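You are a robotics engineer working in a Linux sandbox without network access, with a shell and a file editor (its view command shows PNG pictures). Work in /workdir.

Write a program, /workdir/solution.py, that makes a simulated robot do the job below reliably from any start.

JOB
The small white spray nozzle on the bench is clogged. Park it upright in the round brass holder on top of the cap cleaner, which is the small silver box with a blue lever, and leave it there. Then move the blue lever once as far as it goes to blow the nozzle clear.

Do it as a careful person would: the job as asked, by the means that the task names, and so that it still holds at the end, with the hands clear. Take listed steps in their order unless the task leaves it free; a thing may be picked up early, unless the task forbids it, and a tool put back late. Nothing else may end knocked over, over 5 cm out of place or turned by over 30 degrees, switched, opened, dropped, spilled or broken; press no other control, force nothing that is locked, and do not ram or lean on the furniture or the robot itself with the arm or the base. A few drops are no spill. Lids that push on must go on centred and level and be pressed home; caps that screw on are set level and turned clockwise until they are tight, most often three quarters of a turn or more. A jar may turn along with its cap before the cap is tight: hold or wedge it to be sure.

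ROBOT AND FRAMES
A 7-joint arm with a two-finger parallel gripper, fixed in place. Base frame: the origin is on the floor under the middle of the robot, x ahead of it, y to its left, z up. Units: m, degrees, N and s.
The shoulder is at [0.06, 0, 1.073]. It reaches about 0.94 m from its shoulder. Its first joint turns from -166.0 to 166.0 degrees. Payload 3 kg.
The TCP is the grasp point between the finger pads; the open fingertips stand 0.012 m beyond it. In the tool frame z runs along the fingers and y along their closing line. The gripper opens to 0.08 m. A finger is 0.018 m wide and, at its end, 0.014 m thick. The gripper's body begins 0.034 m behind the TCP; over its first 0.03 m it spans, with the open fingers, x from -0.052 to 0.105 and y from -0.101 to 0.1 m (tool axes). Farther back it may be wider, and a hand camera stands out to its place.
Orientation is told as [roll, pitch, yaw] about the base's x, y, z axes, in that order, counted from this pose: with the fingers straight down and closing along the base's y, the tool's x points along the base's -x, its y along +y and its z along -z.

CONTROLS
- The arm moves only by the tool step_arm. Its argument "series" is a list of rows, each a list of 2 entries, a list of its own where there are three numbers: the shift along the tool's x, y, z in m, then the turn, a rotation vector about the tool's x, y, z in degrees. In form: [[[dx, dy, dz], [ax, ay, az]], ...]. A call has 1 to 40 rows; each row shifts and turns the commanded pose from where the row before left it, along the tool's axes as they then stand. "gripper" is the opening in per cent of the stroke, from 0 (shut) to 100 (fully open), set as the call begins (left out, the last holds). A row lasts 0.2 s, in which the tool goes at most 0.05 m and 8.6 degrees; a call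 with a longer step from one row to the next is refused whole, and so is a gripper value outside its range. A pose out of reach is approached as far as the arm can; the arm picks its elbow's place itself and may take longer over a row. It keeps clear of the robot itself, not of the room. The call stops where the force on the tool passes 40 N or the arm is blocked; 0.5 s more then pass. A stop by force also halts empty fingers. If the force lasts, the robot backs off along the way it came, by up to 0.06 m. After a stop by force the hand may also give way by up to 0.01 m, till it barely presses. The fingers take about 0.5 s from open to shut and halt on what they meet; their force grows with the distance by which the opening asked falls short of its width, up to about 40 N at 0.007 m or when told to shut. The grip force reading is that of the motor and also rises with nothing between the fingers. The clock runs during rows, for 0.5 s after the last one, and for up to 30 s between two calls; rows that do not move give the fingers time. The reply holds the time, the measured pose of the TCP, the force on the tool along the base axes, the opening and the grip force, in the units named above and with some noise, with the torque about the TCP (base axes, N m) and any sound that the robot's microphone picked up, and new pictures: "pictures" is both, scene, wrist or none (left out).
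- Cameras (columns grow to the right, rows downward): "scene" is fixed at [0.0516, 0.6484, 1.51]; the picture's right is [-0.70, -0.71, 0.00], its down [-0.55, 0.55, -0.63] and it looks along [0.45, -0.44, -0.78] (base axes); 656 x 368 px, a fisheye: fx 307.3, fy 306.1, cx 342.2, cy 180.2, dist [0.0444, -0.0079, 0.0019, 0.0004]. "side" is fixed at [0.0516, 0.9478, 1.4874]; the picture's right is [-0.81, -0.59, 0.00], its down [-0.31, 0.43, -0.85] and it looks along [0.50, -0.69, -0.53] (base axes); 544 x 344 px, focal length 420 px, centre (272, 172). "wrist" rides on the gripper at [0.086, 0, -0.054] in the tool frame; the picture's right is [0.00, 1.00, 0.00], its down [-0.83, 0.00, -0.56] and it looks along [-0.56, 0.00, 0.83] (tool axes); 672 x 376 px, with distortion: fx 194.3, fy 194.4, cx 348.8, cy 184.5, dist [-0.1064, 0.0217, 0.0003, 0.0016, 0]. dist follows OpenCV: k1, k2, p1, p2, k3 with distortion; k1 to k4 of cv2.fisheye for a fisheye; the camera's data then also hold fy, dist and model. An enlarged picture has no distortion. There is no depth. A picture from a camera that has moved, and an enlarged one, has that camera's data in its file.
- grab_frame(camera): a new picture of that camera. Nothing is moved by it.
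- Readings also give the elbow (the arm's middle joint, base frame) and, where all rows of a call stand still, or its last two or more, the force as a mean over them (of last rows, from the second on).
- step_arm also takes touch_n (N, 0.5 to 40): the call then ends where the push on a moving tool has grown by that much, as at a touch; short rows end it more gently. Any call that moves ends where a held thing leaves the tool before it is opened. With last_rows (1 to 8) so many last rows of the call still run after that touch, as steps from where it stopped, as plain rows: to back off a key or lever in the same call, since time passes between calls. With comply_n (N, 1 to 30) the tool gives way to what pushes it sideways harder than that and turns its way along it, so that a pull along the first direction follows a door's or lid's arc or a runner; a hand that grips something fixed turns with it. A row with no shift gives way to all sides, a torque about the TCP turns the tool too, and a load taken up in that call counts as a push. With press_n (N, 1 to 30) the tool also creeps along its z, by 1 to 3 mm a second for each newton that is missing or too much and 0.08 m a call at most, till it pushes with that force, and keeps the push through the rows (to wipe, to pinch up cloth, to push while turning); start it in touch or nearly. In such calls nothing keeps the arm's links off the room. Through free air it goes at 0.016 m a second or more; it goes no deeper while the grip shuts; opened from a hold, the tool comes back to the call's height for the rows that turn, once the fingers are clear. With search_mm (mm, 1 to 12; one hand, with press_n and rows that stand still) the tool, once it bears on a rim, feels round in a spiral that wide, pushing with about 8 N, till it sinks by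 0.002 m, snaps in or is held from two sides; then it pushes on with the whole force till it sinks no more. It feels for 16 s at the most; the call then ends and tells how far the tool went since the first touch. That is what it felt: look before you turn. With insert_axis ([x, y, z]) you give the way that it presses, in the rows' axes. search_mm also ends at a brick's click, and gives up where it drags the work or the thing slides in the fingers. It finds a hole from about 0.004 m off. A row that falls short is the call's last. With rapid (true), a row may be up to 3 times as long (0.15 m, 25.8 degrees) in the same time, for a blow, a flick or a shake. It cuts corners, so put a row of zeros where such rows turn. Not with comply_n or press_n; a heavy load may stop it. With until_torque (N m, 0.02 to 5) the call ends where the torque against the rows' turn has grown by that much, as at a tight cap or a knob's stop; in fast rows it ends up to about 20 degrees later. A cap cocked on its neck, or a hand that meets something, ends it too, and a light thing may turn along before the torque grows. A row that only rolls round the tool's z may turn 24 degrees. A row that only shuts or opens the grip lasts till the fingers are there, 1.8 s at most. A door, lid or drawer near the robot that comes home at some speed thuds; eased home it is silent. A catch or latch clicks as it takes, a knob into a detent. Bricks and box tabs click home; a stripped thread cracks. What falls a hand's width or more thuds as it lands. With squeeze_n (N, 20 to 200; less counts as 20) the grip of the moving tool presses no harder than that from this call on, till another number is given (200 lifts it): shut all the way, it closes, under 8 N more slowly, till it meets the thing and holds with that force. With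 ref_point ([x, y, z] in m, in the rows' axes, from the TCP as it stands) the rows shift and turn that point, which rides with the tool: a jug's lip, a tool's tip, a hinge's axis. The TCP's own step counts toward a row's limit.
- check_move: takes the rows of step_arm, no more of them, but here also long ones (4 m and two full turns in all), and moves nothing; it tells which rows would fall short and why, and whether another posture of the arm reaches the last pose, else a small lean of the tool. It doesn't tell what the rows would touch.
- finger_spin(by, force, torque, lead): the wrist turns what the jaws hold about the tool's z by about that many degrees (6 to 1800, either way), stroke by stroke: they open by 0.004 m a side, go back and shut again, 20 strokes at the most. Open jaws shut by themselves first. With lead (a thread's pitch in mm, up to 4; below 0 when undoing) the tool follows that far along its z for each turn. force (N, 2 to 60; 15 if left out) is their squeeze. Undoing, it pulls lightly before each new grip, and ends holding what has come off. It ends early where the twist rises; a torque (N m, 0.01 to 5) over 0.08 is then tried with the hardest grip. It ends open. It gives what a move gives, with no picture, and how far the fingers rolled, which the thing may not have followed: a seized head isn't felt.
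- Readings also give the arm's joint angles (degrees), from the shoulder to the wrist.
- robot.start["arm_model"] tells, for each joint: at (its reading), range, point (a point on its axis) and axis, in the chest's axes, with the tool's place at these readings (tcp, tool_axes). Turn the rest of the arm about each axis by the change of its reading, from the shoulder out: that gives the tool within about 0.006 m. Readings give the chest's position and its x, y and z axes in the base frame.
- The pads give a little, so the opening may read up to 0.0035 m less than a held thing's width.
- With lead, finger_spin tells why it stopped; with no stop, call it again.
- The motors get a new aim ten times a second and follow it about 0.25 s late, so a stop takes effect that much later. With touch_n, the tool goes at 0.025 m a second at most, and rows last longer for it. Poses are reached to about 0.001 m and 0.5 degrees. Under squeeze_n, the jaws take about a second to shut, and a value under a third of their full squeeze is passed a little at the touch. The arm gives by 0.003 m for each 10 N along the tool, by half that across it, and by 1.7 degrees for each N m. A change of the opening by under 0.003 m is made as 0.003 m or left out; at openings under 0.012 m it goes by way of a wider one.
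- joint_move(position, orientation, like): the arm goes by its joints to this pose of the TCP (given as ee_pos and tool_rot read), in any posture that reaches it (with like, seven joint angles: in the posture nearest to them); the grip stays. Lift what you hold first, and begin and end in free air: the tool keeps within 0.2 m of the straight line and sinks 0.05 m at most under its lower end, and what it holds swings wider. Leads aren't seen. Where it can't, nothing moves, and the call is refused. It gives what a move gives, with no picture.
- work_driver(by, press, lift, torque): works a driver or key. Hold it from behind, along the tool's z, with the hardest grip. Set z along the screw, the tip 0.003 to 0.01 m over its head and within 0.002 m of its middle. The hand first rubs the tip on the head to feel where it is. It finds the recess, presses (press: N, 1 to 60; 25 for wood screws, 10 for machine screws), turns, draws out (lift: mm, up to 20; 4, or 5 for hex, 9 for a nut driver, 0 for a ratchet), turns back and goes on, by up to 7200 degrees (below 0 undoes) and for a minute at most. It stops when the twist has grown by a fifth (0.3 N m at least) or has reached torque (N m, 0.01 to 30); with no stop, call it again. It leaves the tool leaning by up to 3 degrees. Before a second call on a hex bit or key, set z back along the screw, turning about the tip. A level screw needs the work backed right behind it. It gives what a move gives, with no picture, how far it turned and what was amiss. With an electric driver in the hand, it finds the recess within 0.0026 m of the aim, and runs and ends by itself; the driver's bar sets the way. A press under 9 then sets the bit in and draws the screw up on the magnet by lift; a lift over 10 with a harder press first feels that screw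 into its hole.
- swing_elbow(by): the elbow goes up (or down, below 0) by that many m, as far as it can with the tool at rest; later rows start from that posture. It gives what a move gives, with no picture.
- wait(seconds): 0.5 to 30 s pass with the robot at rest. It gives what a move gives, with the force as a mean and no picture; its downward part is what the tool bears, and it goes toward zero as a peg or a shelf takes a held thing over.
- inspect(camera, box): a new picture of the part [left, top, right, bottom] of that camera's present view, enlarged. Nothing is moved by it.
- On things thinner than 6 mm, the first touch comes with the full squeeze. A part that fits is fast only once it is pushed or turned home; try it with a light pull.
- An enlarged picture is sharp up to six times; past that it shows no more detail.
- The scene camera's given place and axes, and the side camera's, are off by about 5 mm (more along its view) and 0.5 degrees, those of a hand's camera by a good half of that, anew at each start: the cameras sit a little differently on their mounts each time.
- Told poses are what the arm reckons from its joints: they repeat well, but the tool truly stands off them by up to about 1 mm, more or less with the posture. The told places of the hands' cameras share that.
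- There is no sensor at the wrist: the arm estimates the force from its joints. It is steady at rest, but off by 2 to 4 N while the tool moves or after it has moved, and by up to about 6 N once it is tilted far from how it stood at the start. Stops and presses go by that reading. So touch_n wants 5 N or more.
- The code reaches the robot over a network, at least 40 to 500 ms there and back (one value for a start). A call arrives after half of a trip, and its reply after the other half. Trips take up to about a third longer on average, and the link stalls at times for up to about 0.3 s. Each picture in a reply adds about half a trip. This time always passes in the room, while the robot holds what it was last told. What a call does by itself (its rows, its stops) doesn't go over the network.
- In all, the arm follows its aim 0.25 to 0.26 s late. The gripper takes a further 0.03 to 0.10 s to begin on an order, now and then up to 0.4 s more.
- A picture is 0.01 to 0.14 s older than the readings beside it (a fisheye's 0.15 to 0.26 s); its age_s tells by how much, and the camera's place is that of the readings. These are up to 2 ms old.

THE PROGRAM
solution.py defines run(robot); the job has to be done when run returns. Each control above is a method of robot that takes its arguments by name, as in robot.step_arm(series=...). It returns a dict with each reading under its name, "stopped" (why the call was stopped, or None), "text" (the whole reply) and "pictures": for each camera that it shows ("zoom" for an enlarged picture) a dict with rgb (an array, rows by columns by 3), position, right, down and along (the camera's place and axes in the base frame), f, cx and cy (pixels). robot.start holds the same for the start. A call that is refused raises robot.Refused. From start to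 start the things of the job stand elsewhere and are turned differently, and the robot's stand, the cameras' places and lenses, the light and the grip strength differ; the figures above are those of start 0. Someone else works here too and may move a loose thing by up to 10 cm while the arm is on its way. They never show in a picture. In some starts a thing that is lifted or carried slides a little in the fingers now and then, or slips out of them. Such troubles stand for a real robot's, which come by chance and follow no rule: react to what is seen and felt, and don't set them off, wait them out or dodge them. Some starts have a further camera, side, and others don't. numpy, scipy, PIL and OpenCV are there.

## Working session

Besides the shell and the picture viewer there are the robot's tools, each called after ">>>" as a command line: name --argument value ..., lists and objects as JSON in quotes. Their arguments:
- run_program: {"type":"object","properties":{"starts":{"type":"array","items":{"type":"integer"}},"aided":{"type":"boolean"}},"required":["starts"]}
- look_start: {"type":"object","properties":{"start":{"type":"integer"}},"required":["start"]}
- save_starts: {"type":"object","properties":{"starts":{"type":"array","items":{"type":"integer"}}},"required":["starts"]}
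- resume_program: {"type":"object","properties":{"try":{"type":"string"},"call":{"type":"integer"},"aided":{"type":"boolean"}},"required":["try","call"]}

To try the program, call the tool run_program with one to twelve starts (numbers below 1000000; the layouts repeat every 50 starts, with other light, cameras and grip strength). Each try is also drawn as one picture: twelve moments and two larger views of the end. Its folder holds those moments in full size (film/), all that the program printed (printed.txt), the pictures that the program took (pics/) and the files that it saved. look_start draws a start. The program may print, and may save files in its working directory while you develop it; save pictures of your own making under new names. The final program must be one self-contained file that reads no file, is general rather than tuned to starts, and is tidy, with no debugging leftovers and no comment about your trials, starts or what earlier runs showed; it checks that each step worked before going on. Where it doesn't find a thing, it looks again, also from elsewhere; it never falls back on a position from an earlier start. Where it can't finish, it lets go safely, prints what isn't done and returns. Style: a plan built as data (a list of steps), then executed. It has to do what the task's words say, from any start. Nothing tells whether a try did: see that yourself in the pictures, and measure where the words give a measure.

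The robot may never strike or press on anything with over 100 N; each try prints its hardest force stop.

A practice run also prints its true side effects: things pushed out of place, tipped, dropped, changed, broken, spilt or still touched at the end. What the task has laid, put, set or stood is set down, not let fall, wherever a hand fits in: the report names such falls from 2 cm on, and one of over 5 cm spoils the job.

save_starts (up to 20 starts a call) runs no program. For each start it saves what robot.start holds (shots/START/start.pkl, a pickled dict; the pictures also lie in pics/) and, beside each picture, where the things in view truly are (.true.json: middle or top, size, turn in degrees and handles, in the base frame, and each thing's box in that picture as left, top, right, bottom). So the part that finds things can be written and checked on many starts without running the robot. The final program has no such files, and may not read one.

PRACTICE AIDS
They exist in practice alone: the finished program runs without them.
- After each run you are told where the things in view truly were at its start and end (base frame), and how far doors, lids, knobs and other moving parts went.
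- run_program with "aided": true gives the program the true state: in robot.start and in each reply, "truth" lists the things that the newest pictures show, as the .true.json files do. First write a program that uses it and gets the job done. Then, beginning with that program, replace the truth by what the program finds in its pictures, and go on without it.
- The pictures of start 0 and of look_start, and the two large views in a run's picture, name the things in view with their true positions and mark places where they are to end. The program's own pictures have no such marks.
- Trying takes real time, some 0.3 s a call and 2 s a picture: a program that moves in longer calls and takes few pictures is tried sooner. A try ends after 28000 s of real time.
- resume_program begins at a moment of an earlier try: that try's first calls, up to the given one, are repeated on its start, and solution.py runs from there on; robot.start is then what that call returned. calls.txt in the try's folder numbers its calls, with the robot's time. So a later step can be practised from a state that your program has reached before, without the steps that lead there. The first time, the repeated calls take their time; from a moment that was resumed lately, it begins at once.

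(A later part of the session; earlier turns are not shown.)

```bash
cd /workdir; wc -l dev/parts/*; cat dev/parts/60_arm.py
```

```text
    9 dev/parts/00_head.py
  180 dev/parts/10_core.py
   41 dev/parts/20_calib.py
  109 dev/parts/30_cleaner.py
  202 dev/parts/40_map.py
  151 dev/parts/50_nozzle.py
  255 dev/parts/60_arm.py
  468 dev/parts/70_job.py
   49 dev/parts/80_plan.py
  104 dev/parts/90_dev.py
 1568 total


# ---------------------------------------------------------------- the arm

STILL = [[0, 0, 0], [0, 0, 0]]
LEVEL_HAND = np.diag([-1, 1, -1])


def told_axes(reply):
    return Rotation.from_euler("xyz", reply["tool_rot"], degrees=True).as_matrix() @ LEVEL_HAND


class Arm:
    """Moves the tool through poses, foresees the joints on the way, and takes pictures."""

    def __init__(self, robot):
        self.robot = robot
        model = robot.start["arm_model"]
        chest, axes = np.array(robot.start["chest position"]), np.array(robot.start["chest axes"])
        self.rest, self.limits = np.radians(model["at"]), np.radians(model["range"])
        self.pivots, self.axles = chest + model["point"] @ axes, unit(model["axis"] @ axes)
        self.rest_tcp, self.rest_axes = chest + model["tcp"] @ axes, (model["tool_axes"] @ axes).T
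        self.shoulder = self.pivots[1]
        self.mount = np.zeros(6)
        self.trail = []
        self.note(robot.start, self.unwrap(180.0, self.rest_tcp))
        self.home, self.home_joints = self.pose, self.joints

    def note(self, reply, azimuth):
        self.joints = np.radians(reply["joint angles"])
        self.gap = reply["finger_gap"]
        self.axes = told_axes(reply)
        self.pose = np.r_[reply["ee_pos"], azimuth + wrap(bearing(self.axes[:, 1]) + 90 - azimuth),
                          np.degrees(np.arctan2(self.axes[2, 0], -self.axes[2, 2]))]

    def unwrap(self, azimuth, place):
        """The same azimuth, counted so that the last joint is nearest to the middle of its range."""
        centre = bearing(place[:3] - self.shoulder) + 180 - np.degrees(self.limits[6].mean())
        return centre + wrap(azimuth - centre)

    def forward(self, joints):
        turn, shift, pivots, axles = np.eye(3), np.zeros(3), [], []
        turns = Rotation.from_rotvec(self.axles * (joints - self.rest)[:, None]).as_matrix()
        for pivot, axle, own in zip(self.pivots, self.axles, turns):
            pivots.append(turn @ pivot + shift)
            axles.append(turn @ axle)
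            turn, shift = turn @ own, shift + turn @ (pivot - own @ pivot)
        return turn @ self.rest_tcp + shift, turn @ self.rest_axes, np.array(pivots), np.array(axles)

    def can_follow(self, waypoints, joints):
        """Whether this path stays in the arm's easy reach, begun with these joints."""
        poses = spread(waypoints, 0.04)
        low, high = self.limits[:, 0] + np.radians(10), self.limits[:, 1] - np.radians(10)
        low[[3, 5]] = np.radians((34, 14))
        low, high = np.minimum(low, joints - 0.03), np.maximum(high, joints + 0.03)
        for pose, axes in zip(poses, tool_axes(poses)):
            for _ in range(6):
                tcp, now, pivots, axles = self.forward(joints)
                miss = np.r_[pose[:3] - tcp, Rotation.from_matrix(axes @ now.T).as_rotvec()]
                jacobian = np.vstack([np.cross(axles, tcp - pivots).T, axles.T])
                joints = joints + jacobian.T @ np.linalg.solve(jacobian @ jacobian.T + 1e-4 * np.eye(6), miss)
                if np.linalg.norm(miss[:3]) < 0.004:
                    break
            if np.linalg.norm(miss[:3]) > 0.004 or not between(joints, low, high):
                return False
        return True

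    def forearm(self, poses):
        """About where the wrist and the near end of the forearm lie at these poses."""
        along = tool_axes(poses)[..., 2]
        flange = poses[..., :3] - 0.21 * along
        back = unit(self.shoulder + 0.25 * UP - flange)
        left = unit(np.cross(along, back))
        wrist = flange + 0.088 * np.cross(left, along)
        return np.stack([wrist, wrist + 0.07 * left, wrist + 0.13 * back + 0.04 * left], -2)

    def neutral(self, pose):
        """A pose in the middle of the arm's reach, on the way to this one."""
        return np.r_[self.shoulder + 0.42 * heading(bearing(pose[:3] - self.shoulder)) + 0.12 * UP, pose[3], 0]

    def reaches(self, *poses):
        return self.can_follow([self.home, self.neutral(poses[0]), *poses], self.home_joints)

    def rows(self, poses):
        """The robot's rows that take the tool from where it is through these poses."""
        places, axes = np.vstack([self.pose, poses])[:, :3], [self.axes, *tool_axes(poses)]
        return [[(shift @ before).tolist(), Rotation.from_matrix(before.T @ after).as_rotvec(degrees=True).tolist()]
                for shift, before, after in zip(np.diff(places, axis=0), axes, axes[1:])]

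    def confirms(self, path):
        """Whether the robot itself expects to keep to this path."""
        return "fall short" not in self.robot.check_move(series=self.rows(spread(path, 0.2, 45)[1:41]))["text"]

    def follow(self, waypoints, step=0.04, **options):
        """Go through the waypoints and come to rest. Returns why the arm stopped short, or None."""
        poses = spread([self.pose, *waypoints], step)[1:]
        for first in range(0, len(poses), 38):
            part = poses[first:first + 38]
            passed = np.vstack([self.pose, part])
            reply = self.robot.step_arm(series=self.rows(part) + [STILL] * 2, pictures="none", **options)
            reached = int(np.argmin(np.linalg.norm(passed[:, :3] - reply["ee_pos"], axis=1)
                                    + 0.1 * np.linalg.norm(tool_axes(passed) - told_axes(reply), axis=(1, 2))))
            self.note(reply, passed[reached, 3])
            self.trail += list(passed[:reached])
            if reply["stopped"] or effort(self.pose - part[-1]) > 0.012:
                return (reply["stopped"] or "the pose is out of reach").split(";")[0]
        return None

    def go(self, waypoints, step=0.04, **options):
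        stopped = self.follow(waypoints, step, **options)
        if stopped:
            raise Trouble(stopped)

    def settle(self, pose):
        """Go the last few millimetres to a pose."""
        for _ in range(3):
            if np.linalg.norm(self.pose[:3] - pose[:3]) > 0.0005:
                self.go([pose], 0.004)

    def back_off(self, length):
        """Go back by this much along the way that the arm came."""
        way = []
        while self.trail and effort(self.pose - (way or [self.pose])[-1]) < length:
            way.append(self.trail.pop())
        trail, self.trail = self.trail, []
        self.follow(way, 0.01)
        self.trail = trail

    def raise_elbow(self):
        """Bring the elbow back up where it has sunk to one side."""
        elbow, wrist = self.forward(self.joints)[2][[3, 5]] - self.shoulder
        line = unit(wrist)
        out = elbow - (elbow @ line) * line
        sunk = np.linalg.norm(out) * np.hypot(*line[:2]) - out[2]
        if sunk > 0.03:
            self.note(self.robot.swing_elbow(by=float(sunk)), self.pose[3])

    def is_twisted(self):
        return abs(self.joints[2]) > np.radians(75)

    def untwist(self):
        """High over the bench: turn the upper arm back where it has wound itself up."""
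        if self.is_twisted():
            radial = bearing(self.pose[:3] - self.shoulder)
            like = [radial, 0, 0, *np.degrees(self.joints[3:6]).tolist(), float(radial + 180 - self.pose[3])]
            turn = Rotation.from_matrix(self.axes @ LEVEL_HAND).as_euler("xyz", degrees=True)
            with suppress(self.robot.Refused):
                reply = self.robot.joint_move(position=self.pose[:3].tolist(), orientation=turn.tolist(), like=like)
                self.note(reply, self.pose[3])

    def grip(self, gap, **options):
        reply = self.robot.step_arm(series=[STILL] * 7, gripper=100 * gap / STROKE, pictures="none", **options)
        self.note(reply, self.pose[3])

    def open(self, gap):
        if abs(self.gap - gap) > 0.003:
            self.grip(gap)

    def wide(self):
        return View(self.robot.grab_frame(camera="wrist")["pictures"]["wrist"], self.mount)

    def close(self, place, width):
        """An enlarged view that is about width (m) high at this place."""
        lens = View(dict(self.robot.start["pictures"]["wrist"], position=self.pose[:3] + self.axes @ CAMERA_EYE,
                         **dict(zip(("right", "down", "along"), CAMERA_AXES @ self.axes.T))), self.mount)
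        half = np.clip(0.5 * width * lens.scale(place), 32, 150) * lens.size / lens.size[1]
        pixel = np.clip(lens.project(place), half + 1, lens.size - half - 1)
        box = [int(v) for v in (*(pixel - half), *(pixel + half))]
        return View(self.robot.inspect(camera="wrist", box=box)["pictures"]["zoom"], self.mount)


# ---------------------------------------------------------------- ways over the bench

EXITS = np.vstack([UP, *(heading(np.arange(0, 360, 30)) * np.cos(a) + UP * np.sin(a) for a in np.radians((18, 42, 66)))])
EXITS = np.pad(np.vstack([length * EXITS for length in (0.03, 0.07, 0.13)]), ((0, 0), (0, 2)))


def strain(room):
    """By how many times a way with so little room counts as longer."""
    return 3 * (np.maximum(0.025 - room, 0) / 0.01) ** 2 + 8000 * np.maximum(0.002 - room, 0)


class Planner:
    """Finds ways for the hand with this opening; with a load, low ones over open bench."""

    def __init__(self, arm, bench, gap, load=None):
        self.arm, self.bench, self.gap, self.load = arm, bench, gap, load
        self.random = np.random.default_rng(len(arm.trail))

    def room(self, poses):
        return np.minimum(self.bench.room(poses, self.gap, self.load),
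                          self.bench.distance(self.arm.forearm(poses)).min(-1) - 0.055)

    def rate(self, paths, count=10):
        """The cost of each path of waypoints, and the least room on it."""
        legs = np.diff(paths, axis=1)
        poses = paths[:, :-1, None] + legs[:, :, None] * np.linspace(0.5 / count, 1, count)[:, None]
        room, local = self.room(poses), self.bench.local(poses[..., :3])
        stretch = np.linalg.norm(poses[..., :3] - 0.21 * tool_axes(poses)[..., 2] - self.arm.shoulder, axis=-1)
        ends = stretch[:, [0, -1], [0, -1]].max(1)[:, None, None]
        price = 1 + strain(room) + 200 * (np.maximum(stretch - np.maximum(ends, 0.7), 0) + np.maximum(0.3 - stretch, 0))
        price += 400 * np.maximum(0.04 - local[..., 2], 0)
        if self.load is not None:
            below = self.bench.distance(self.bench.world(local * (1, 1, 0)))
            price += (25 * local[..., 2] + 40 * np.maximum(self.bench.front + 0.09 - local[..., 1], 0)
                      + 80 * np.maximum(0.025 - below, 0))
        return (price.mean(2) * effort(legs)).sum(1), room.min((1, 2))

    def exits(self, pose):
        """Poses to which the hand can back out of this one, the best first, and the least room on the way to each."""
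        costs, rooms = self.rate(np.stack(np.broadcast_arrays(pose, pose + EXITS), 1), 8)
        order = np.argsort(costs + 0.08 * strain(self.room(pose + EXITS)))
        return pose + EXITS[order], rooms[order]

    def way(self, goal):
        """Waypoints from where the arm is to the goal."""
        start, paths = self.arm.pose, []
        floor = min(*self.room(np.array([start, goal])), 0.006) - 0.006
        for first, last in [(start, goal), *zip(self.exits(start)[0][:3], self.exits(goal)[0][:3])]:
            for height in (0, 0.07, 0.12, 0.18, 0.25, 0.32):
                tops = np.array([first, last])
                tops[:, 2] = np.maximum(tops[:, 2], self.bench.origin[2] + height)
                centre = tops.mean(0)
                for via in (centre, (centre + self.arm.neutral(centre)) / 2):
                    paths.append([start, first, tops[0], via, tops[1], last, goal])
        paths = np.array(paths)
        costs, rooms = self.rate(paths)
        for size in np.geomspace(0.08, 0.008, 14):
            moved = self.random.random((24, 7, 1)) < np.r_[0, [0.4] * 5, 0][:, None]
            trials = paths[np.argmin(costs)] + moved * size * self.random.normal(0, (1, 1, 1, 400, 150), (24, 1, 5))
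            paths, costs, rooms = (np.concatenate(pair) for pair in zip((paths, costs, rooms), (trials, *self.rate(trials))))
        order = np.argsort(costs)
        free = [paths[i] for i in (*order[:60:12], *order[order < 48]) if rooms[i] >= floor]
        easy = (path for path in free if self.arm.can_follow(path, self.arm.joints))
        for path in chain(islice(easy, 4), free[::5]):
            if self.arm.confirms(path):
                return path
        self.bench.snags.append(goal)
        raise Trouble("there is no free way")

    def travel(self, goal):
        """Go to the goal: briskly in the open, slowly and ready to stop at a touch where it is tight."""
        way = self.way(goal)
        tight = np.array([self.room(spread(leg, 0.01, 4)).min() < 0.013 for leg in zip(way, way[1:])])
        for run in np.split(np.arange(len(tight)), 1 + np.flatnonzero(np.diff(tight))):
            if tight[run[0]]:
                stopped = self.arm.follow(way[run + 1], 0.005, touch_n=9)
            else:
                stopped = self.arm.follow(way[run + 1], 0.03 if self.load is None else 0.02)
            if stopped and abs(self.arm.gap - self.gap) > 0.005:
                raise Trouble("the nozzle slipped out of the fingers")
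            if stopped:
                self.bench.snags.append(self.arm.pose)
                self.arm.back_off(0.02)
                raise Trouble(stopped)
```

```bash
cd /workdir; cat dev/parts/70_job.py
```

```text
# ---------------------------------------------------------------- the job

SQUEEZE, HOVER = 30, 0.012
HAND_TILTS = np.array([-28, -20, -10, 0, 10, 18, 25, 30, 35, 40, 47])
SIDESTEPS = (0, 0.014, -0.014, 0.027, -0.027)
DOCK_AZIMUTH, DOCK_TILTS = 46, (33, 41)
SEAT = 0.0651

Nozzle = namedtuple("Nozzle", "centre top")
Grasp = namedtuple("Grasp", "cost pose gap moves")


def moves_left(rise):
    """The moves that a nozzle still needs once it is let go with its top rising by this much (the sine), and
    by how many degrees it falls over first."""
    slope = np.degrees(np.arcsin(np.clip(rise, -1, 1)))
    return 2 - np.round(slope / 90), np.abs(slope - 90 * np.round(slope / 90))


def best_release(tops):
    """For nozzles held with their tops along these tool directions: the tilt at which to set each down, and the
    moves it then needs, with a fraction added for the fall."""
    moves, fall = moves_left(tops[:, :1] * np.sin(np.radians(HAND_TILTS)) - tops[:, 2:] * np.cos(np.radians(HAND_TILTS)))
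    moves = moves + fall / 60 + 9 * (fall > 27) + np.abs(HAND_TILTS - 15) / 1000
    return HAND_TILTS[np.argmin(moves, 1)], moves.min(1)


class Job:
    """What is known about the bench so far, and the steps of the job."""

    def __init__(self, robot):
        self.arm = Arm(robot)
        self.cleaner = self.bench = self.rim = None
        self.nozzle = self.last_seen = self.missed_at = self.grasp = self.load = None
        self.views, self.spots, self.clutter, self.corners = [], [], [], []
        self.handled = self.parked = self.lever_moved = self.stop_felt = False

    def planner(self):
        return Planner(self.arm, self.bench, self.arm.gap, None if self.load is None else self.load.centre)

    def over_cleaner(self, along, back, height, azimuth, tilt, reach):
        """A pose in the cleaner's frame, drawn in to this reach."""
        offset = placed(np.array([[along, back, 0.0]]), self.cleaner)[0] - self.arm.shoulder
        offset[:2] *= min(1, reach / np.linalg.norm(offset[:2]))
        place = self.arm.shoulder + offset + height * UP
        radial = bearing(offset)
        return np.r_[place, min(radial + wrap(self.cleaner[3] + 90 - radial) + azimuth - 90, radial + 355), tilt]

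    def swing_to(self, pose):
        """Go to a pose high over the bench, round the robot rather than across it."""
        if self.bench is not None and self.arm.pose[2] < self.bench.origin[2] + 0.3:
            self.clear_hand()
        radial = bearing(self.arm.pose[:3] - self.arm.shoulder)
        share = np.linspace(0, 1, 6)[1:]
        way = self.arm.pose + share[:, None] * (pose - self.arm.pose)
        radii = np.linalg.norm((np.array([self.arm.pose[:3], pose[:3]]) - self.arm.shoulder)[:, :2], axis=1)
        arc = heading(radial + share * (bearing(pose[:3] - self.arm.shoulder) - radial))
        way[:, :2] = (self.arm.shoulder + np.interp(share, (0, 1), radii)[:, None] * arc)[:, :2]
        self.arm.go(way)
        self.arm.untwist()

    # ------------------------------------------------------------ getting to know the bench

    def find_cleaner(self):
        arm = self.arm
        offset = arm.home[:3] - arm.shoulder
        for swing in (0, 40, 80, -40, -80):
            place = arm.shoulder + Rotation.from_rotvec(swing * UP, degrees=True).apply(offset)
            views = []
            for spin in (120, 180, 240):
                self.swing_to(np.r_[place, bearing(place - arm.shoulder) + spin, 0])
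                arm.open(STROKE)
                views.append(arm.wide().picture)
            arm.mount = np.r_[camera_shift(views, arm.gap)[0], 0, 0, 0]
            self.cleaner, match = spot_cleaner([View(picture, arm.mount) for picture in views])
            if match > 0.3:
                self.swing_to(self.over_cleaner(0, -0.17, 0.32, 270, 0, 0.62))
                views = [arm.wide(), arm.close(self.cleaner[:3] + 0.04 * UP, 0.3)]
                fits = [fit_cleaner(views, guess + (0, 0, 0, turn), 0.01)
                        for guess in (self.cleaner, spot_cleaner(views[:1])[0]) for turn in range(-10, 11, 5)]
                self.cleaner, _, share = max(fits, key=lambda fit: fit[2])
                if share > 0.5:
                    return
        raise Trouble("the cap cleaner is not in sight")

    def survey(self):
        """Wide views of the bench from above its front and its middle, and close views of the cleaner."""
        wide, close = [], []
        stations = [(along, -0.17, 0.32, 270, 0, 0.62) for along in (0.33, 0.11, -0.11, -0.33)]
        stations += [(along, -0.03, 0.32, 450, 20, 0.7) for along in (-0.27, -0.09, 0.09, 0.27)]
        for station in stations:
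            self.swing_to(self.over_cleaner(*station))
            wide.append(self.arm.wide())
            if abs(station[0]) < 0.2:
                close.append(self.arm.close(self.cleaner[:3] + 0.04 * UP, 0.27))
        self.swing_to(self.over_cleaner(-0.03, -0.03, 0.32, 408, 30, 0.75))
        self.arm.go([self.over_cleaner(-0.03, -0.03, 0.24, 408, 30, 0.78)])
        return wide + [self.arm.wide()], close + [self.arm.close(self.cleaner[:3] + 0.04 * UP, 0.27)]

    def map_bench(self):
        wide, close = self.survey()
        self.cleaner, turn, share = fit_cleaner(close + wide, self.cleaner, 0.15)
        if share < 0.5:
            raise Trouble("the cap cleaner's outline is unclear")
        self.arm.mount[3:] += turn
        self.views = [View(view.picture, self.arm.mount) for view in wide]
        self.bench = Bench(self.cleaner)
        self.bench.measure(self.views)
        self.clutter = list(self.bench.world(PLATE_BOLTS))
        spots = self.white_things(self.views)
        self.clutter += spots
        self.last_seen, self.spots = next(iter(spots), None), spots[1:4]

    def dock_pose(self, tilt, height):
        """The hand over the holder with its fingertips this high over the rim."""
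        place = self.rim + (height + fingertip_drop(tilt)) * UP
        return np.r_[place, self.arm.unwrap(self.bench.yaw + DOCK_AZIMUTH, place), tilt]

    def seat(self):
        """The middle of a nozzle that stands in the holder."""
        return self.rim + (SEAT + NOZZLE_HALF - CUP_RIM) * UP

    def measure_holder(self):
        self.rim = self.bench.world(CUP_RIM * UP)
        pose = self.dock_pose(35, 0)
        self.arm.open(PICK_GAP)
        self.planner().travel(shifted(pose, -0.06 * tool_axes(pose)[:, 2]))
        rim, share = fit_cup(self.arm.close(self.rim, 0.06), self.rim)
        if share < 0.6:
            raise Trouble("the holder's rim is unclear")
        self.rim = rim

    # ------------------------------------------------------------ finding the nozzle

    def white_things(self, views):
        """Places where the views show something small and white on the bench or on the cleaner, the likeliest
        first; what has been there before is less likely."""
        spots = []
        for level, low, high in ((0.011, (-0.62, self.bench.front - 0.01), (0.62, 0.35)),
                                 (HOUSING[1][2] + 0.011, HOUSING[0][:2], HOUSING[1][:2])):
            for place, score in white_spots(views, self.bench.origin[2] + level):
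                if between(self.bench.local(place)[:2], low, high):
                    known = sum(np.linalg.norm(place - old) < 0.012 for old in self.clutter)
                    spots.append((score * 0.4 ** known, place))
        return [place for _, place in sorted(spots, key=lambda spot: -spot[0])]

    def look_at(self, place, wish, distances=(0.16, 0.21, 0.27, 0.33)):
        """Go where the camera has a clear view of the place; wish(rays) is what each line of sight costs."""
        arm = self.arm
        options = lattice(np.arange(0, 360, 15), (-15, 0, 18, 35), distances)
        poses = np.c_[np.zeros((len(options), 3)), arm.unwrap(options[:, 0], place), options[:, 1]]
        rays = tool_axes(poses) @ CAMERA_AXES[2]
        eyes = place - rays * options[:, 2:]
        poses[:, :3] = eyes - tool_axes(poses) @ CAMERA_EYE
        costs = (3 * options[:, 2] + 0.7 * effort(poses - arm.pose) + 2 * ~self.bench.in_sight(eyes, place)
                 + 0.1 * strain(Planner(arm, self.bench, STROKE).room(poses) - 0.01) + wish(rays))
        for i in np.argsort(costs)[:300]:
            if arm.reaches(poses[i]):
                self.planner().travel(poses[i])
                return arm.raise_elbow()
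        raise Trouble("the place cannot be seen from within reach")

    def in_holder(self):
        """The nozzle, if a close view from above shows it standing in the holder."""
        self.look_at(self.seat(), lambda rays: 8 + 8 * rays[:, 2])
        self.arm.open(PICK_GAP)
        centre = standing_in_cup(self.arm.close(self.seat(), 0.06), self.seat())
        return None if centre is None else Nozzle(centre, UP)

    def view_pair(self, place):
        """Close views of the place, one from above and one from a side."""
        views = []

        def new_side(rays):
            slant = np.degrees(np.arccos(np.clip(rays @ unit(place - views[0].eye), -1, 1)))
            return 0.05 * np.maximum(42 - slant, 0)

        for wish in (lambda rays: 1 + rays[:, 2], new_side):
            self.look_at(place, wish)
            self.arm.open(PICK_GAP)
            views.append(self.arm.close(place, 0.06))
        return views

    def examine(self, place, again=True):
        """The nozzle, if close views show it at this place. Where only its red outlet shows, look once more."""
        views = self.view_pair(place)
        centre, axis, match = max(find_pose(views, place), key=lambda fit: fit[2])
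        outlets = find_outlet(views, centre, axis)
        red, out = max(outlets.values(), key=lambda outlet: outlet[0])
        if match + min(red, 0.15) < 0.67 or abs(centre[2] - place[2]) > 0.014:
            return self.examine(np.r_[centre[:2], place[2]], False) if again and red > 0.06 else None
        standing = abs(axis[2]) > 0.7
        if self.handled and abs(outlets[1][0] - outlets[-1][0]) < 0.2 and out is not None:
            self.look_at(centre, lambda rays: 2 + 2 * rays @ out)
            outlets = find_outlet([self.arm.close(centre, 0.04)], centre, axis)
        sign = 1 if outlets[1][0] + 0.12 * standing >= outlets[-1][0] else -1
        return Nozzle(centre, sign * axis)

    def suspects(self):
        """Places where the nozzle may be: where it was, near there, at other white spots, then all over the bench."""
        if self.last_seen is not None:
            yield self.last_seen
            yield from self.white_things(self.look_round(self.last_seen, 3))[:3]
        while self.spots:
            yield self.spots.pop(0)
        self.clear_hand()
        self.arm.open(STROKE)
        self.spots = self.white_things(self.survey()[0])[:8]
        while self.spots:
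            yield self.spots.pop(0)

    def look_round(self, place, count):
        """Wide views of this place and what is around it, from so many sides."""
        views = []

        def new_side(rays):
            return 1 + rays[:, 2] + sum(6 * np.maximum(rays @ view.axes[2] - 0.8, 0) for view in views)

        for _ in range(count):
            with suppress(Trouble):
                self.look_at(place, new_side, (0.33, 0.38))
                self.arm.open(STROKE)
                views.append(self.arm.wide())
        return views or [self.arm.wide()]

    def find_nozzle(self):
        self.nozzle, self.parked = None, False
        if self.arm.is_twisted():
            self.clear_hand()
        for place in self.suspects():
            if np.linalg.norm((place - self.rim)[:2]) < 0.04:
                self.nozzle = self.in_holder()
                self.parked = self.nozzle is not None
            self.nozzle = self.nozzle or self.examine(place)
            if self.nozzle:
                self.spots, self.last_seen = [], self.nozzle.centre
                self.clutter = [old for old in self.clutter if np.linalg.norm(old - self.nozzle.centre) > 0.015]
                return self.bench.vacate(self.nozzle.centre)
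            if place is not self.last_seen:
                self.clutter.append(place)
        raise Trouble("the nozzle is not in sight")

    # ------------------------------------------------------------ handling the nozzle

    def grasp_options(self, sidestep):
        """Poses at which the fingers stand on both sides of the nozzle, what each costs, and the moves it leaves."""
        centre, top = self.nozzle
        standing = abs(top[2]) > 0.7
        azimuths = np.arange(0, 360, 5) if standing else bearing(top) + lattice(range(0, 360, 90), (-8, 0, 8)).sum(1)
        azimuths, tilts, shifts = lattice(azimuths, HAND_TILTS, (-0.003, 0, 0.003)).T
        ahead = heading(azimuths)
        tips = CUP_RIM - SEAT - NOZZLE_HALF if standing else 0.002 - NOZZLE_RADIUS
        places = (centre + (tips + fingertip_drop(tilts))[:, None] * UP + sidestep * heading(azimuths + 90)
                  + (shifts + 0.003 * ahead @ top)[:, None] * ahead)
        poses = np.c_[places, self.arm.unwrap(azimuths, centre), tilts]
        lean = np.abs(tilts - np.clip(tilts, *DOCK_TILTS))
        ready = top[2] > 0.7 and np.linalg.norm((centre - self.rim)[:2]) > CUP_RADIUS
        moves = np.where(ready & (lean < 9), lean / 20, best_release(top @ tool_axes(poses))[1])
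        costs = (0.35 * moves + 40 * np.abs(shifts) + 0.1 * effort(poses - self.dock_pose(35, 0))
                 + 2 * abs(sidestep) ** 0.5 + 0.3 * np.abs(np.sin(2 * np.radians(azimuths - bearing(top)))) * (not standing))
        return poses, costs, moves.astype(int)

    def choose_grasp(self):
        """The grasp that leaves the fewest moves and has the most room. Where room is short the hand stands to one
        side, opened wider, and one finger slides the nozzle to the middle."""
        best = Grasp(np.inf, None, None, None)
        for sidestep in SIDESTEPS:
            planner = Planner(self.arm, self.bench, PICK_GAP + 2 * abs(sidestep))
            poses, costs, moves = self.grasp_options(sidestep)
            if costs.min() > best.cost:
                break
            rooms = np.minimum(planner.room(poses), planner.room(shifted(poses, HOVER * UP)))
            for i in np.argsort(costs + 0.06 * strain(rooms))[:400]:
                if costs[i] + 0.06 * strain(rooms[i]) > best.cost or rooms[i] < -0.012:
                    break
                ways, least = planner.exits(shifted(poses[i], HOVER * UP))
                cost = costs[i] + 0.06 * strain(min(rooms[i], least[0]))
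                if cost < best.cost and self.arm.reaches(ways[0], poses[i]):
                    best = Grasp(cost, poses[i], planner.gap, moves[i])
        return best

    def plan_grasp(self):
        """Choose the grasp. Where it is tight, map that corner from more sides first; where the map still leaves
        no room, as inside a dish, go by touch among the low things."""
        grasp, centre = self.choose_grasp(), self.nozzle.centre
        tight = grasp.pose is None or self.bench.room(grasp.pose, grasp.gap) < 0.015
        if tight and all(np.linalg.norm(centre - corner) > 0.04 for corner in self.corners):
            self.corners.append(centre)
            self.views += self.look_round(centre, 6)
            self.bench.measure(self.views)
            self.bench.vacate(centre)
            grasp = self.choose_grasp()
        if grasp.pose is None:
            self.bench.vacate(centre, 0.07)
            grasp = self.choose_grasp()
        if grasp.pose is None:
            raise Trouble("the hand has no room at the nozzle")
        return grasp

    def sighting(self, centre, top, span):
        """Where a close view shows the nozzle, within span of this place and on its level, or None."""
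        view = self.arm.close(centre, 0.04)
        match, pixel = match_nozzle(view, centre, [top], span)[0]
        seen, _, share = fit_nozzle([view], view.on_level(pixel, centre[2])[0], top, (0.002, 0.002, 0.0002, 3, 2))
        return seen if (match + share) / 2 > 0.56 else None

    def check_place(self):
        """Where the nozzle is, as seen from right beside it. If it is hidden from here, the last measure stands."""
        centre, top = self.nozzle
        if not self.bench.in_sight(self.arm.pose[:3] + self.arm.axes @ CAMERA_EYE, centre):
            return centre
        seen = self.sighting(centre, top, 0.004)
        if seen is None and (self.missed_at is None or np.linalg.norm(self.missed_at - centre) > 0.003):
            self.missed_at = centre
            raise Trouble("the nozzle is no longer where it was")
        return centre if seen is None else seen

    def take(self, grasp):
        """Close the fingers on the nozzle and lift it a little."""
        arm = self.arm
        arm.open(grasp.gap)
        self.planner().travel(shifted(grasp.pose, HOVER * UP))
        centre = self.check_place()
        pose, self.handled = shifted(grasp.pose, (centre - self.nozzle.centre) * (1, 1, 0)), True
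        arm.settle(shifted(pose, HOVER * UP))
        if arm.follow([pose], 0.002, touch_n=7) and arm.pose[2] > pose[2] + 0.004:
            self.bench.snags.append(arm.pose)
            arm.back_off(HOVER)
            raise Trouble("the hand met something on its way down")
        arm.grip(0, squeeze_n=SQUEEZE)
        if not self.holds():
            arm.grip(grasp.gap)
            arm.back_off(HOVER)
            raise Trouble("the fingers missed the nozzle")
        self.load = Nozzle((centre - arm.pose[:3]) @ arm.axes * (1, 0, 1), self.nozzle.top @ arm.axes)
        arm.go([shifted(arm.pose, HOVER * UP)], 0.004)
        self.check_load()

    def holds(self):
        return 0.01 < self.arm.gap < 0.021

    def check_load(self):
        """Look at how the nozzle sits in the fingers."""
        arm = self.arm
        if not self.holds():
            raise Trouble("the nozzle slipped out of the fingers")
        seen = self.sighting(arm.pose[:3] + arm.axes @ self.load.centre, arm.axes @ self.load.top, 0.003)
        if seen is not None:
            self.load = Nozzle((seen - arm.pose[:3]) @ arm.axes, self.load.top)

    def lower_and_release(self, pose, slack):
        """Lower the nozzle from above this pose till it touches, within slack of it, then let go and rise."""
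        arm = self.arm
        arm.follow([shifted(pose, -0.004 * UP)], 0.0012, touch_n=6)
        if not self.holds():
            raise Trouble("the nozzle slipped out of the fingers")
        if arm.pose[2] > pose[2] + slack:
            arm.go([shifted(arm.pose, 0.006 * UP)], 0.003)
            return False
        arm.grip(PICK_GAP)
        self.last_seen, self.load, self.nozzle = arm.pose[:3] + arm.axes @ self.load.centre, None, None
        arm.go([shifted(arm.pose, 0.016 * UP)], 0.004)
        return True

    def set_down(self):
        """Set the nozzle down on an open part of the bench, turned as far toward upright as the hand can."""
        arm, bench, planner = self.arm, self.bench, self.planner()
        tilt = best_release(self.load.top[None])[0][0]
        axes = tool_axes(np.array([0, 0, 0, 0, tilt], float))
        rise = abs(axes[2] @ self.load.top)
        depth = NOZZLE_HALF * rise + 0.0065 * np.sqrt(max(1 - rise ** 2, 0)) - axes[2] @ self.load.centre
        cells = bench.cells[::4, ::4][ndimage.binary_erosion(bench.bare, iterations=3)[::4, ::4]]
        places = bench.world(cells + max(depth, fingertip_drop(tilt)) * UP)
        ready = self.dock_pose(35, 0) + np.pad(bench.world(cells + 0.006 * UP) - self.rim, ((0, 0), (0, 2)))
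        costs = (np.linalg.norm(places - arm.pose[:3], axis=1) + np.linalg.norm(places - self.rim, axis=1)
                 + 12 * np.maximum(bench.front + 0.085 - cells[:, 1], 0) + 12 * np.maximum(0.08 - bench.distance(places), 0)
                 + 0.1 * strain(bench.room(ready, PICK_GAP)) + 3 * np.maximum(cells[:, 1], 0))
        index = lattice(np.argsort(costs)[:30], range(0, 360, 20))
        spots = index[:, 0].astype(int)
        poses = np.c_[places[spots], arm.unwrap(index[:, 1], arm.pose), np.full(len(spots), tilt)]
        costs = costs[spots] + 0.5 * effort(poses - arm.pose) + 0.1 * strain(planner.room(poses) - 0.01)
        for i in np.argsort(costs)[:150]:
            if arm.reaches(poses[i]):
                planner.travel(shifted(poses[i], HOVER * UP))
                self.lower_and_release(poses[i], 2 * HOVER)
                return
        raise Trouble("there is no open place for the nozzle")

    def present_nozzle(self):
        """Move and turn the nozzle till it stands where the hand can take it straight to the holder."""
        for _ in range(5):
            self.grasp = self.plan_grasp()
            if self.grasp.moves == 0:
                return
            self.take(self.grasp)
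            self.set_down()
            self.find_nozzle()
        raise Trouble("the nozzle does not stand free")

    def pick_up(self):
        self.take(self.grasp)

    def park(self):
        tilt = np.clip(self.arm.pose[4], *DOCK_TILTS)

        def seated():
            pose = self.dock_pose(tilt, 0)
            shift = self.seat() - pose[:3] - tool_axes(pose) @ self.load.centre
            return shifted(pose, np.maximum(shift, (-1, -1, 0)))

        self.planner().travel(shifted(seated(), HOVER * UP))
        for nudge in (np.zeros(3), *ring(np.zeros(3), UP, 0.0025, 4)):
            self.check_load()
            self.arm.settle(shifted(seated(), nudge + 0.009 * UP))
            if self.lower_and_release(shifted(seated(), nudge), 0.0035):
                return
        raise Trouble("the nozzle does not go into the holder")

    def check_parked(self):
        self.parked = self.in_holder() is not None
        if not self.parked:
            raise Trouble("the nozzle does not stand in the holder")

    # ------------------------------------------------------------ the lever

    def at_lever(self, angle):
        """The pose at which the shut fingertips bear on the back of the lever's grip at this angle."""
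        local = PIVOT + 0.115 * lever_line(angle) + 0.013 * lever_line(angle - 90) + (0, 0.008, 0.011)
        place = self.bench.world(local)
        return np.r_[place, self.arm.unwrap(self.bench.yaw + 270, place), 0]

    def work_lever(self):
        arm, end = self.arm, LEVER_REST + LEVER_TRAVEL
        arm.grip(0)
        self.planner().travel(shifted(self.at_lever(LEVER_REST - 10), 0.03 * UP))
        arm.settle(self.at_lever(LEVER_REST - 10))
        self.lever_moved = True
        arm.follow([self.at_lever(angle) for angle in np.arange(LEVER_REST - 8, end - 7, 2)], 0.005, touch_n=25)
        arm.follow([self.at_lever(angle) for angle in np.arange(end - 7, end + 9, 0.8)], 0.005, touch_n=12)
        angles = np.arange(LEVER_REST - 10, end + 10, 0.25)
        angle = angles[np.argmin([effort(self.at_lever(angle) - arm.pose) for angle in angles])]
        for _ in range(6):
            arm.follow([arm.pose + self.at_lever(angle + 1.1) - self.at_lever(angle)], 0.0005)
            if np.dot(arm.robot.wait(seconds=1)["wrist_force"], lever_line(angle - 90) @ self.bench.axes) > 11:
                self.stop_felt = abs(angle - end) < 6
                break
        arm.follow([self.at_lever(angle) for angle in np.arange(angle, LEVER_REST - 14, -2)], 0.005)
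        arm.go([shifted(arm.pose, 0.04 * UP)], 0.02)

    def clear_hand(self):
        self.planner().travel(self.over_cleaner(0, -0.17, 0.32, 270, 0, 0.6))
        self.arm.untwist()

    # ------------------------------------------------------------ when a step has failed

    def let_go(self):
        """Leave the hand empty and open: set a held nozzle down, and note where one that fell may be."""
        arm = self.arm
        if self.load is not None:
            arm.grip(0, squeeze_n=SQUEEZE)
            if self.holds():
                return self.set_down()
            over_housing = between(self.bench.local(arm.pose[:3])[:2], HOUSING[0][:2], HOUSING[1][:2])
            self.last_seen = np.r_[arm.pose[:2], self.bench.origin[2] + NOZZLE_HALF + over_housing * HOUSING[1][2]]
            self.load = self.nozzle = None
            arm.grip(PICK_GAP)
```

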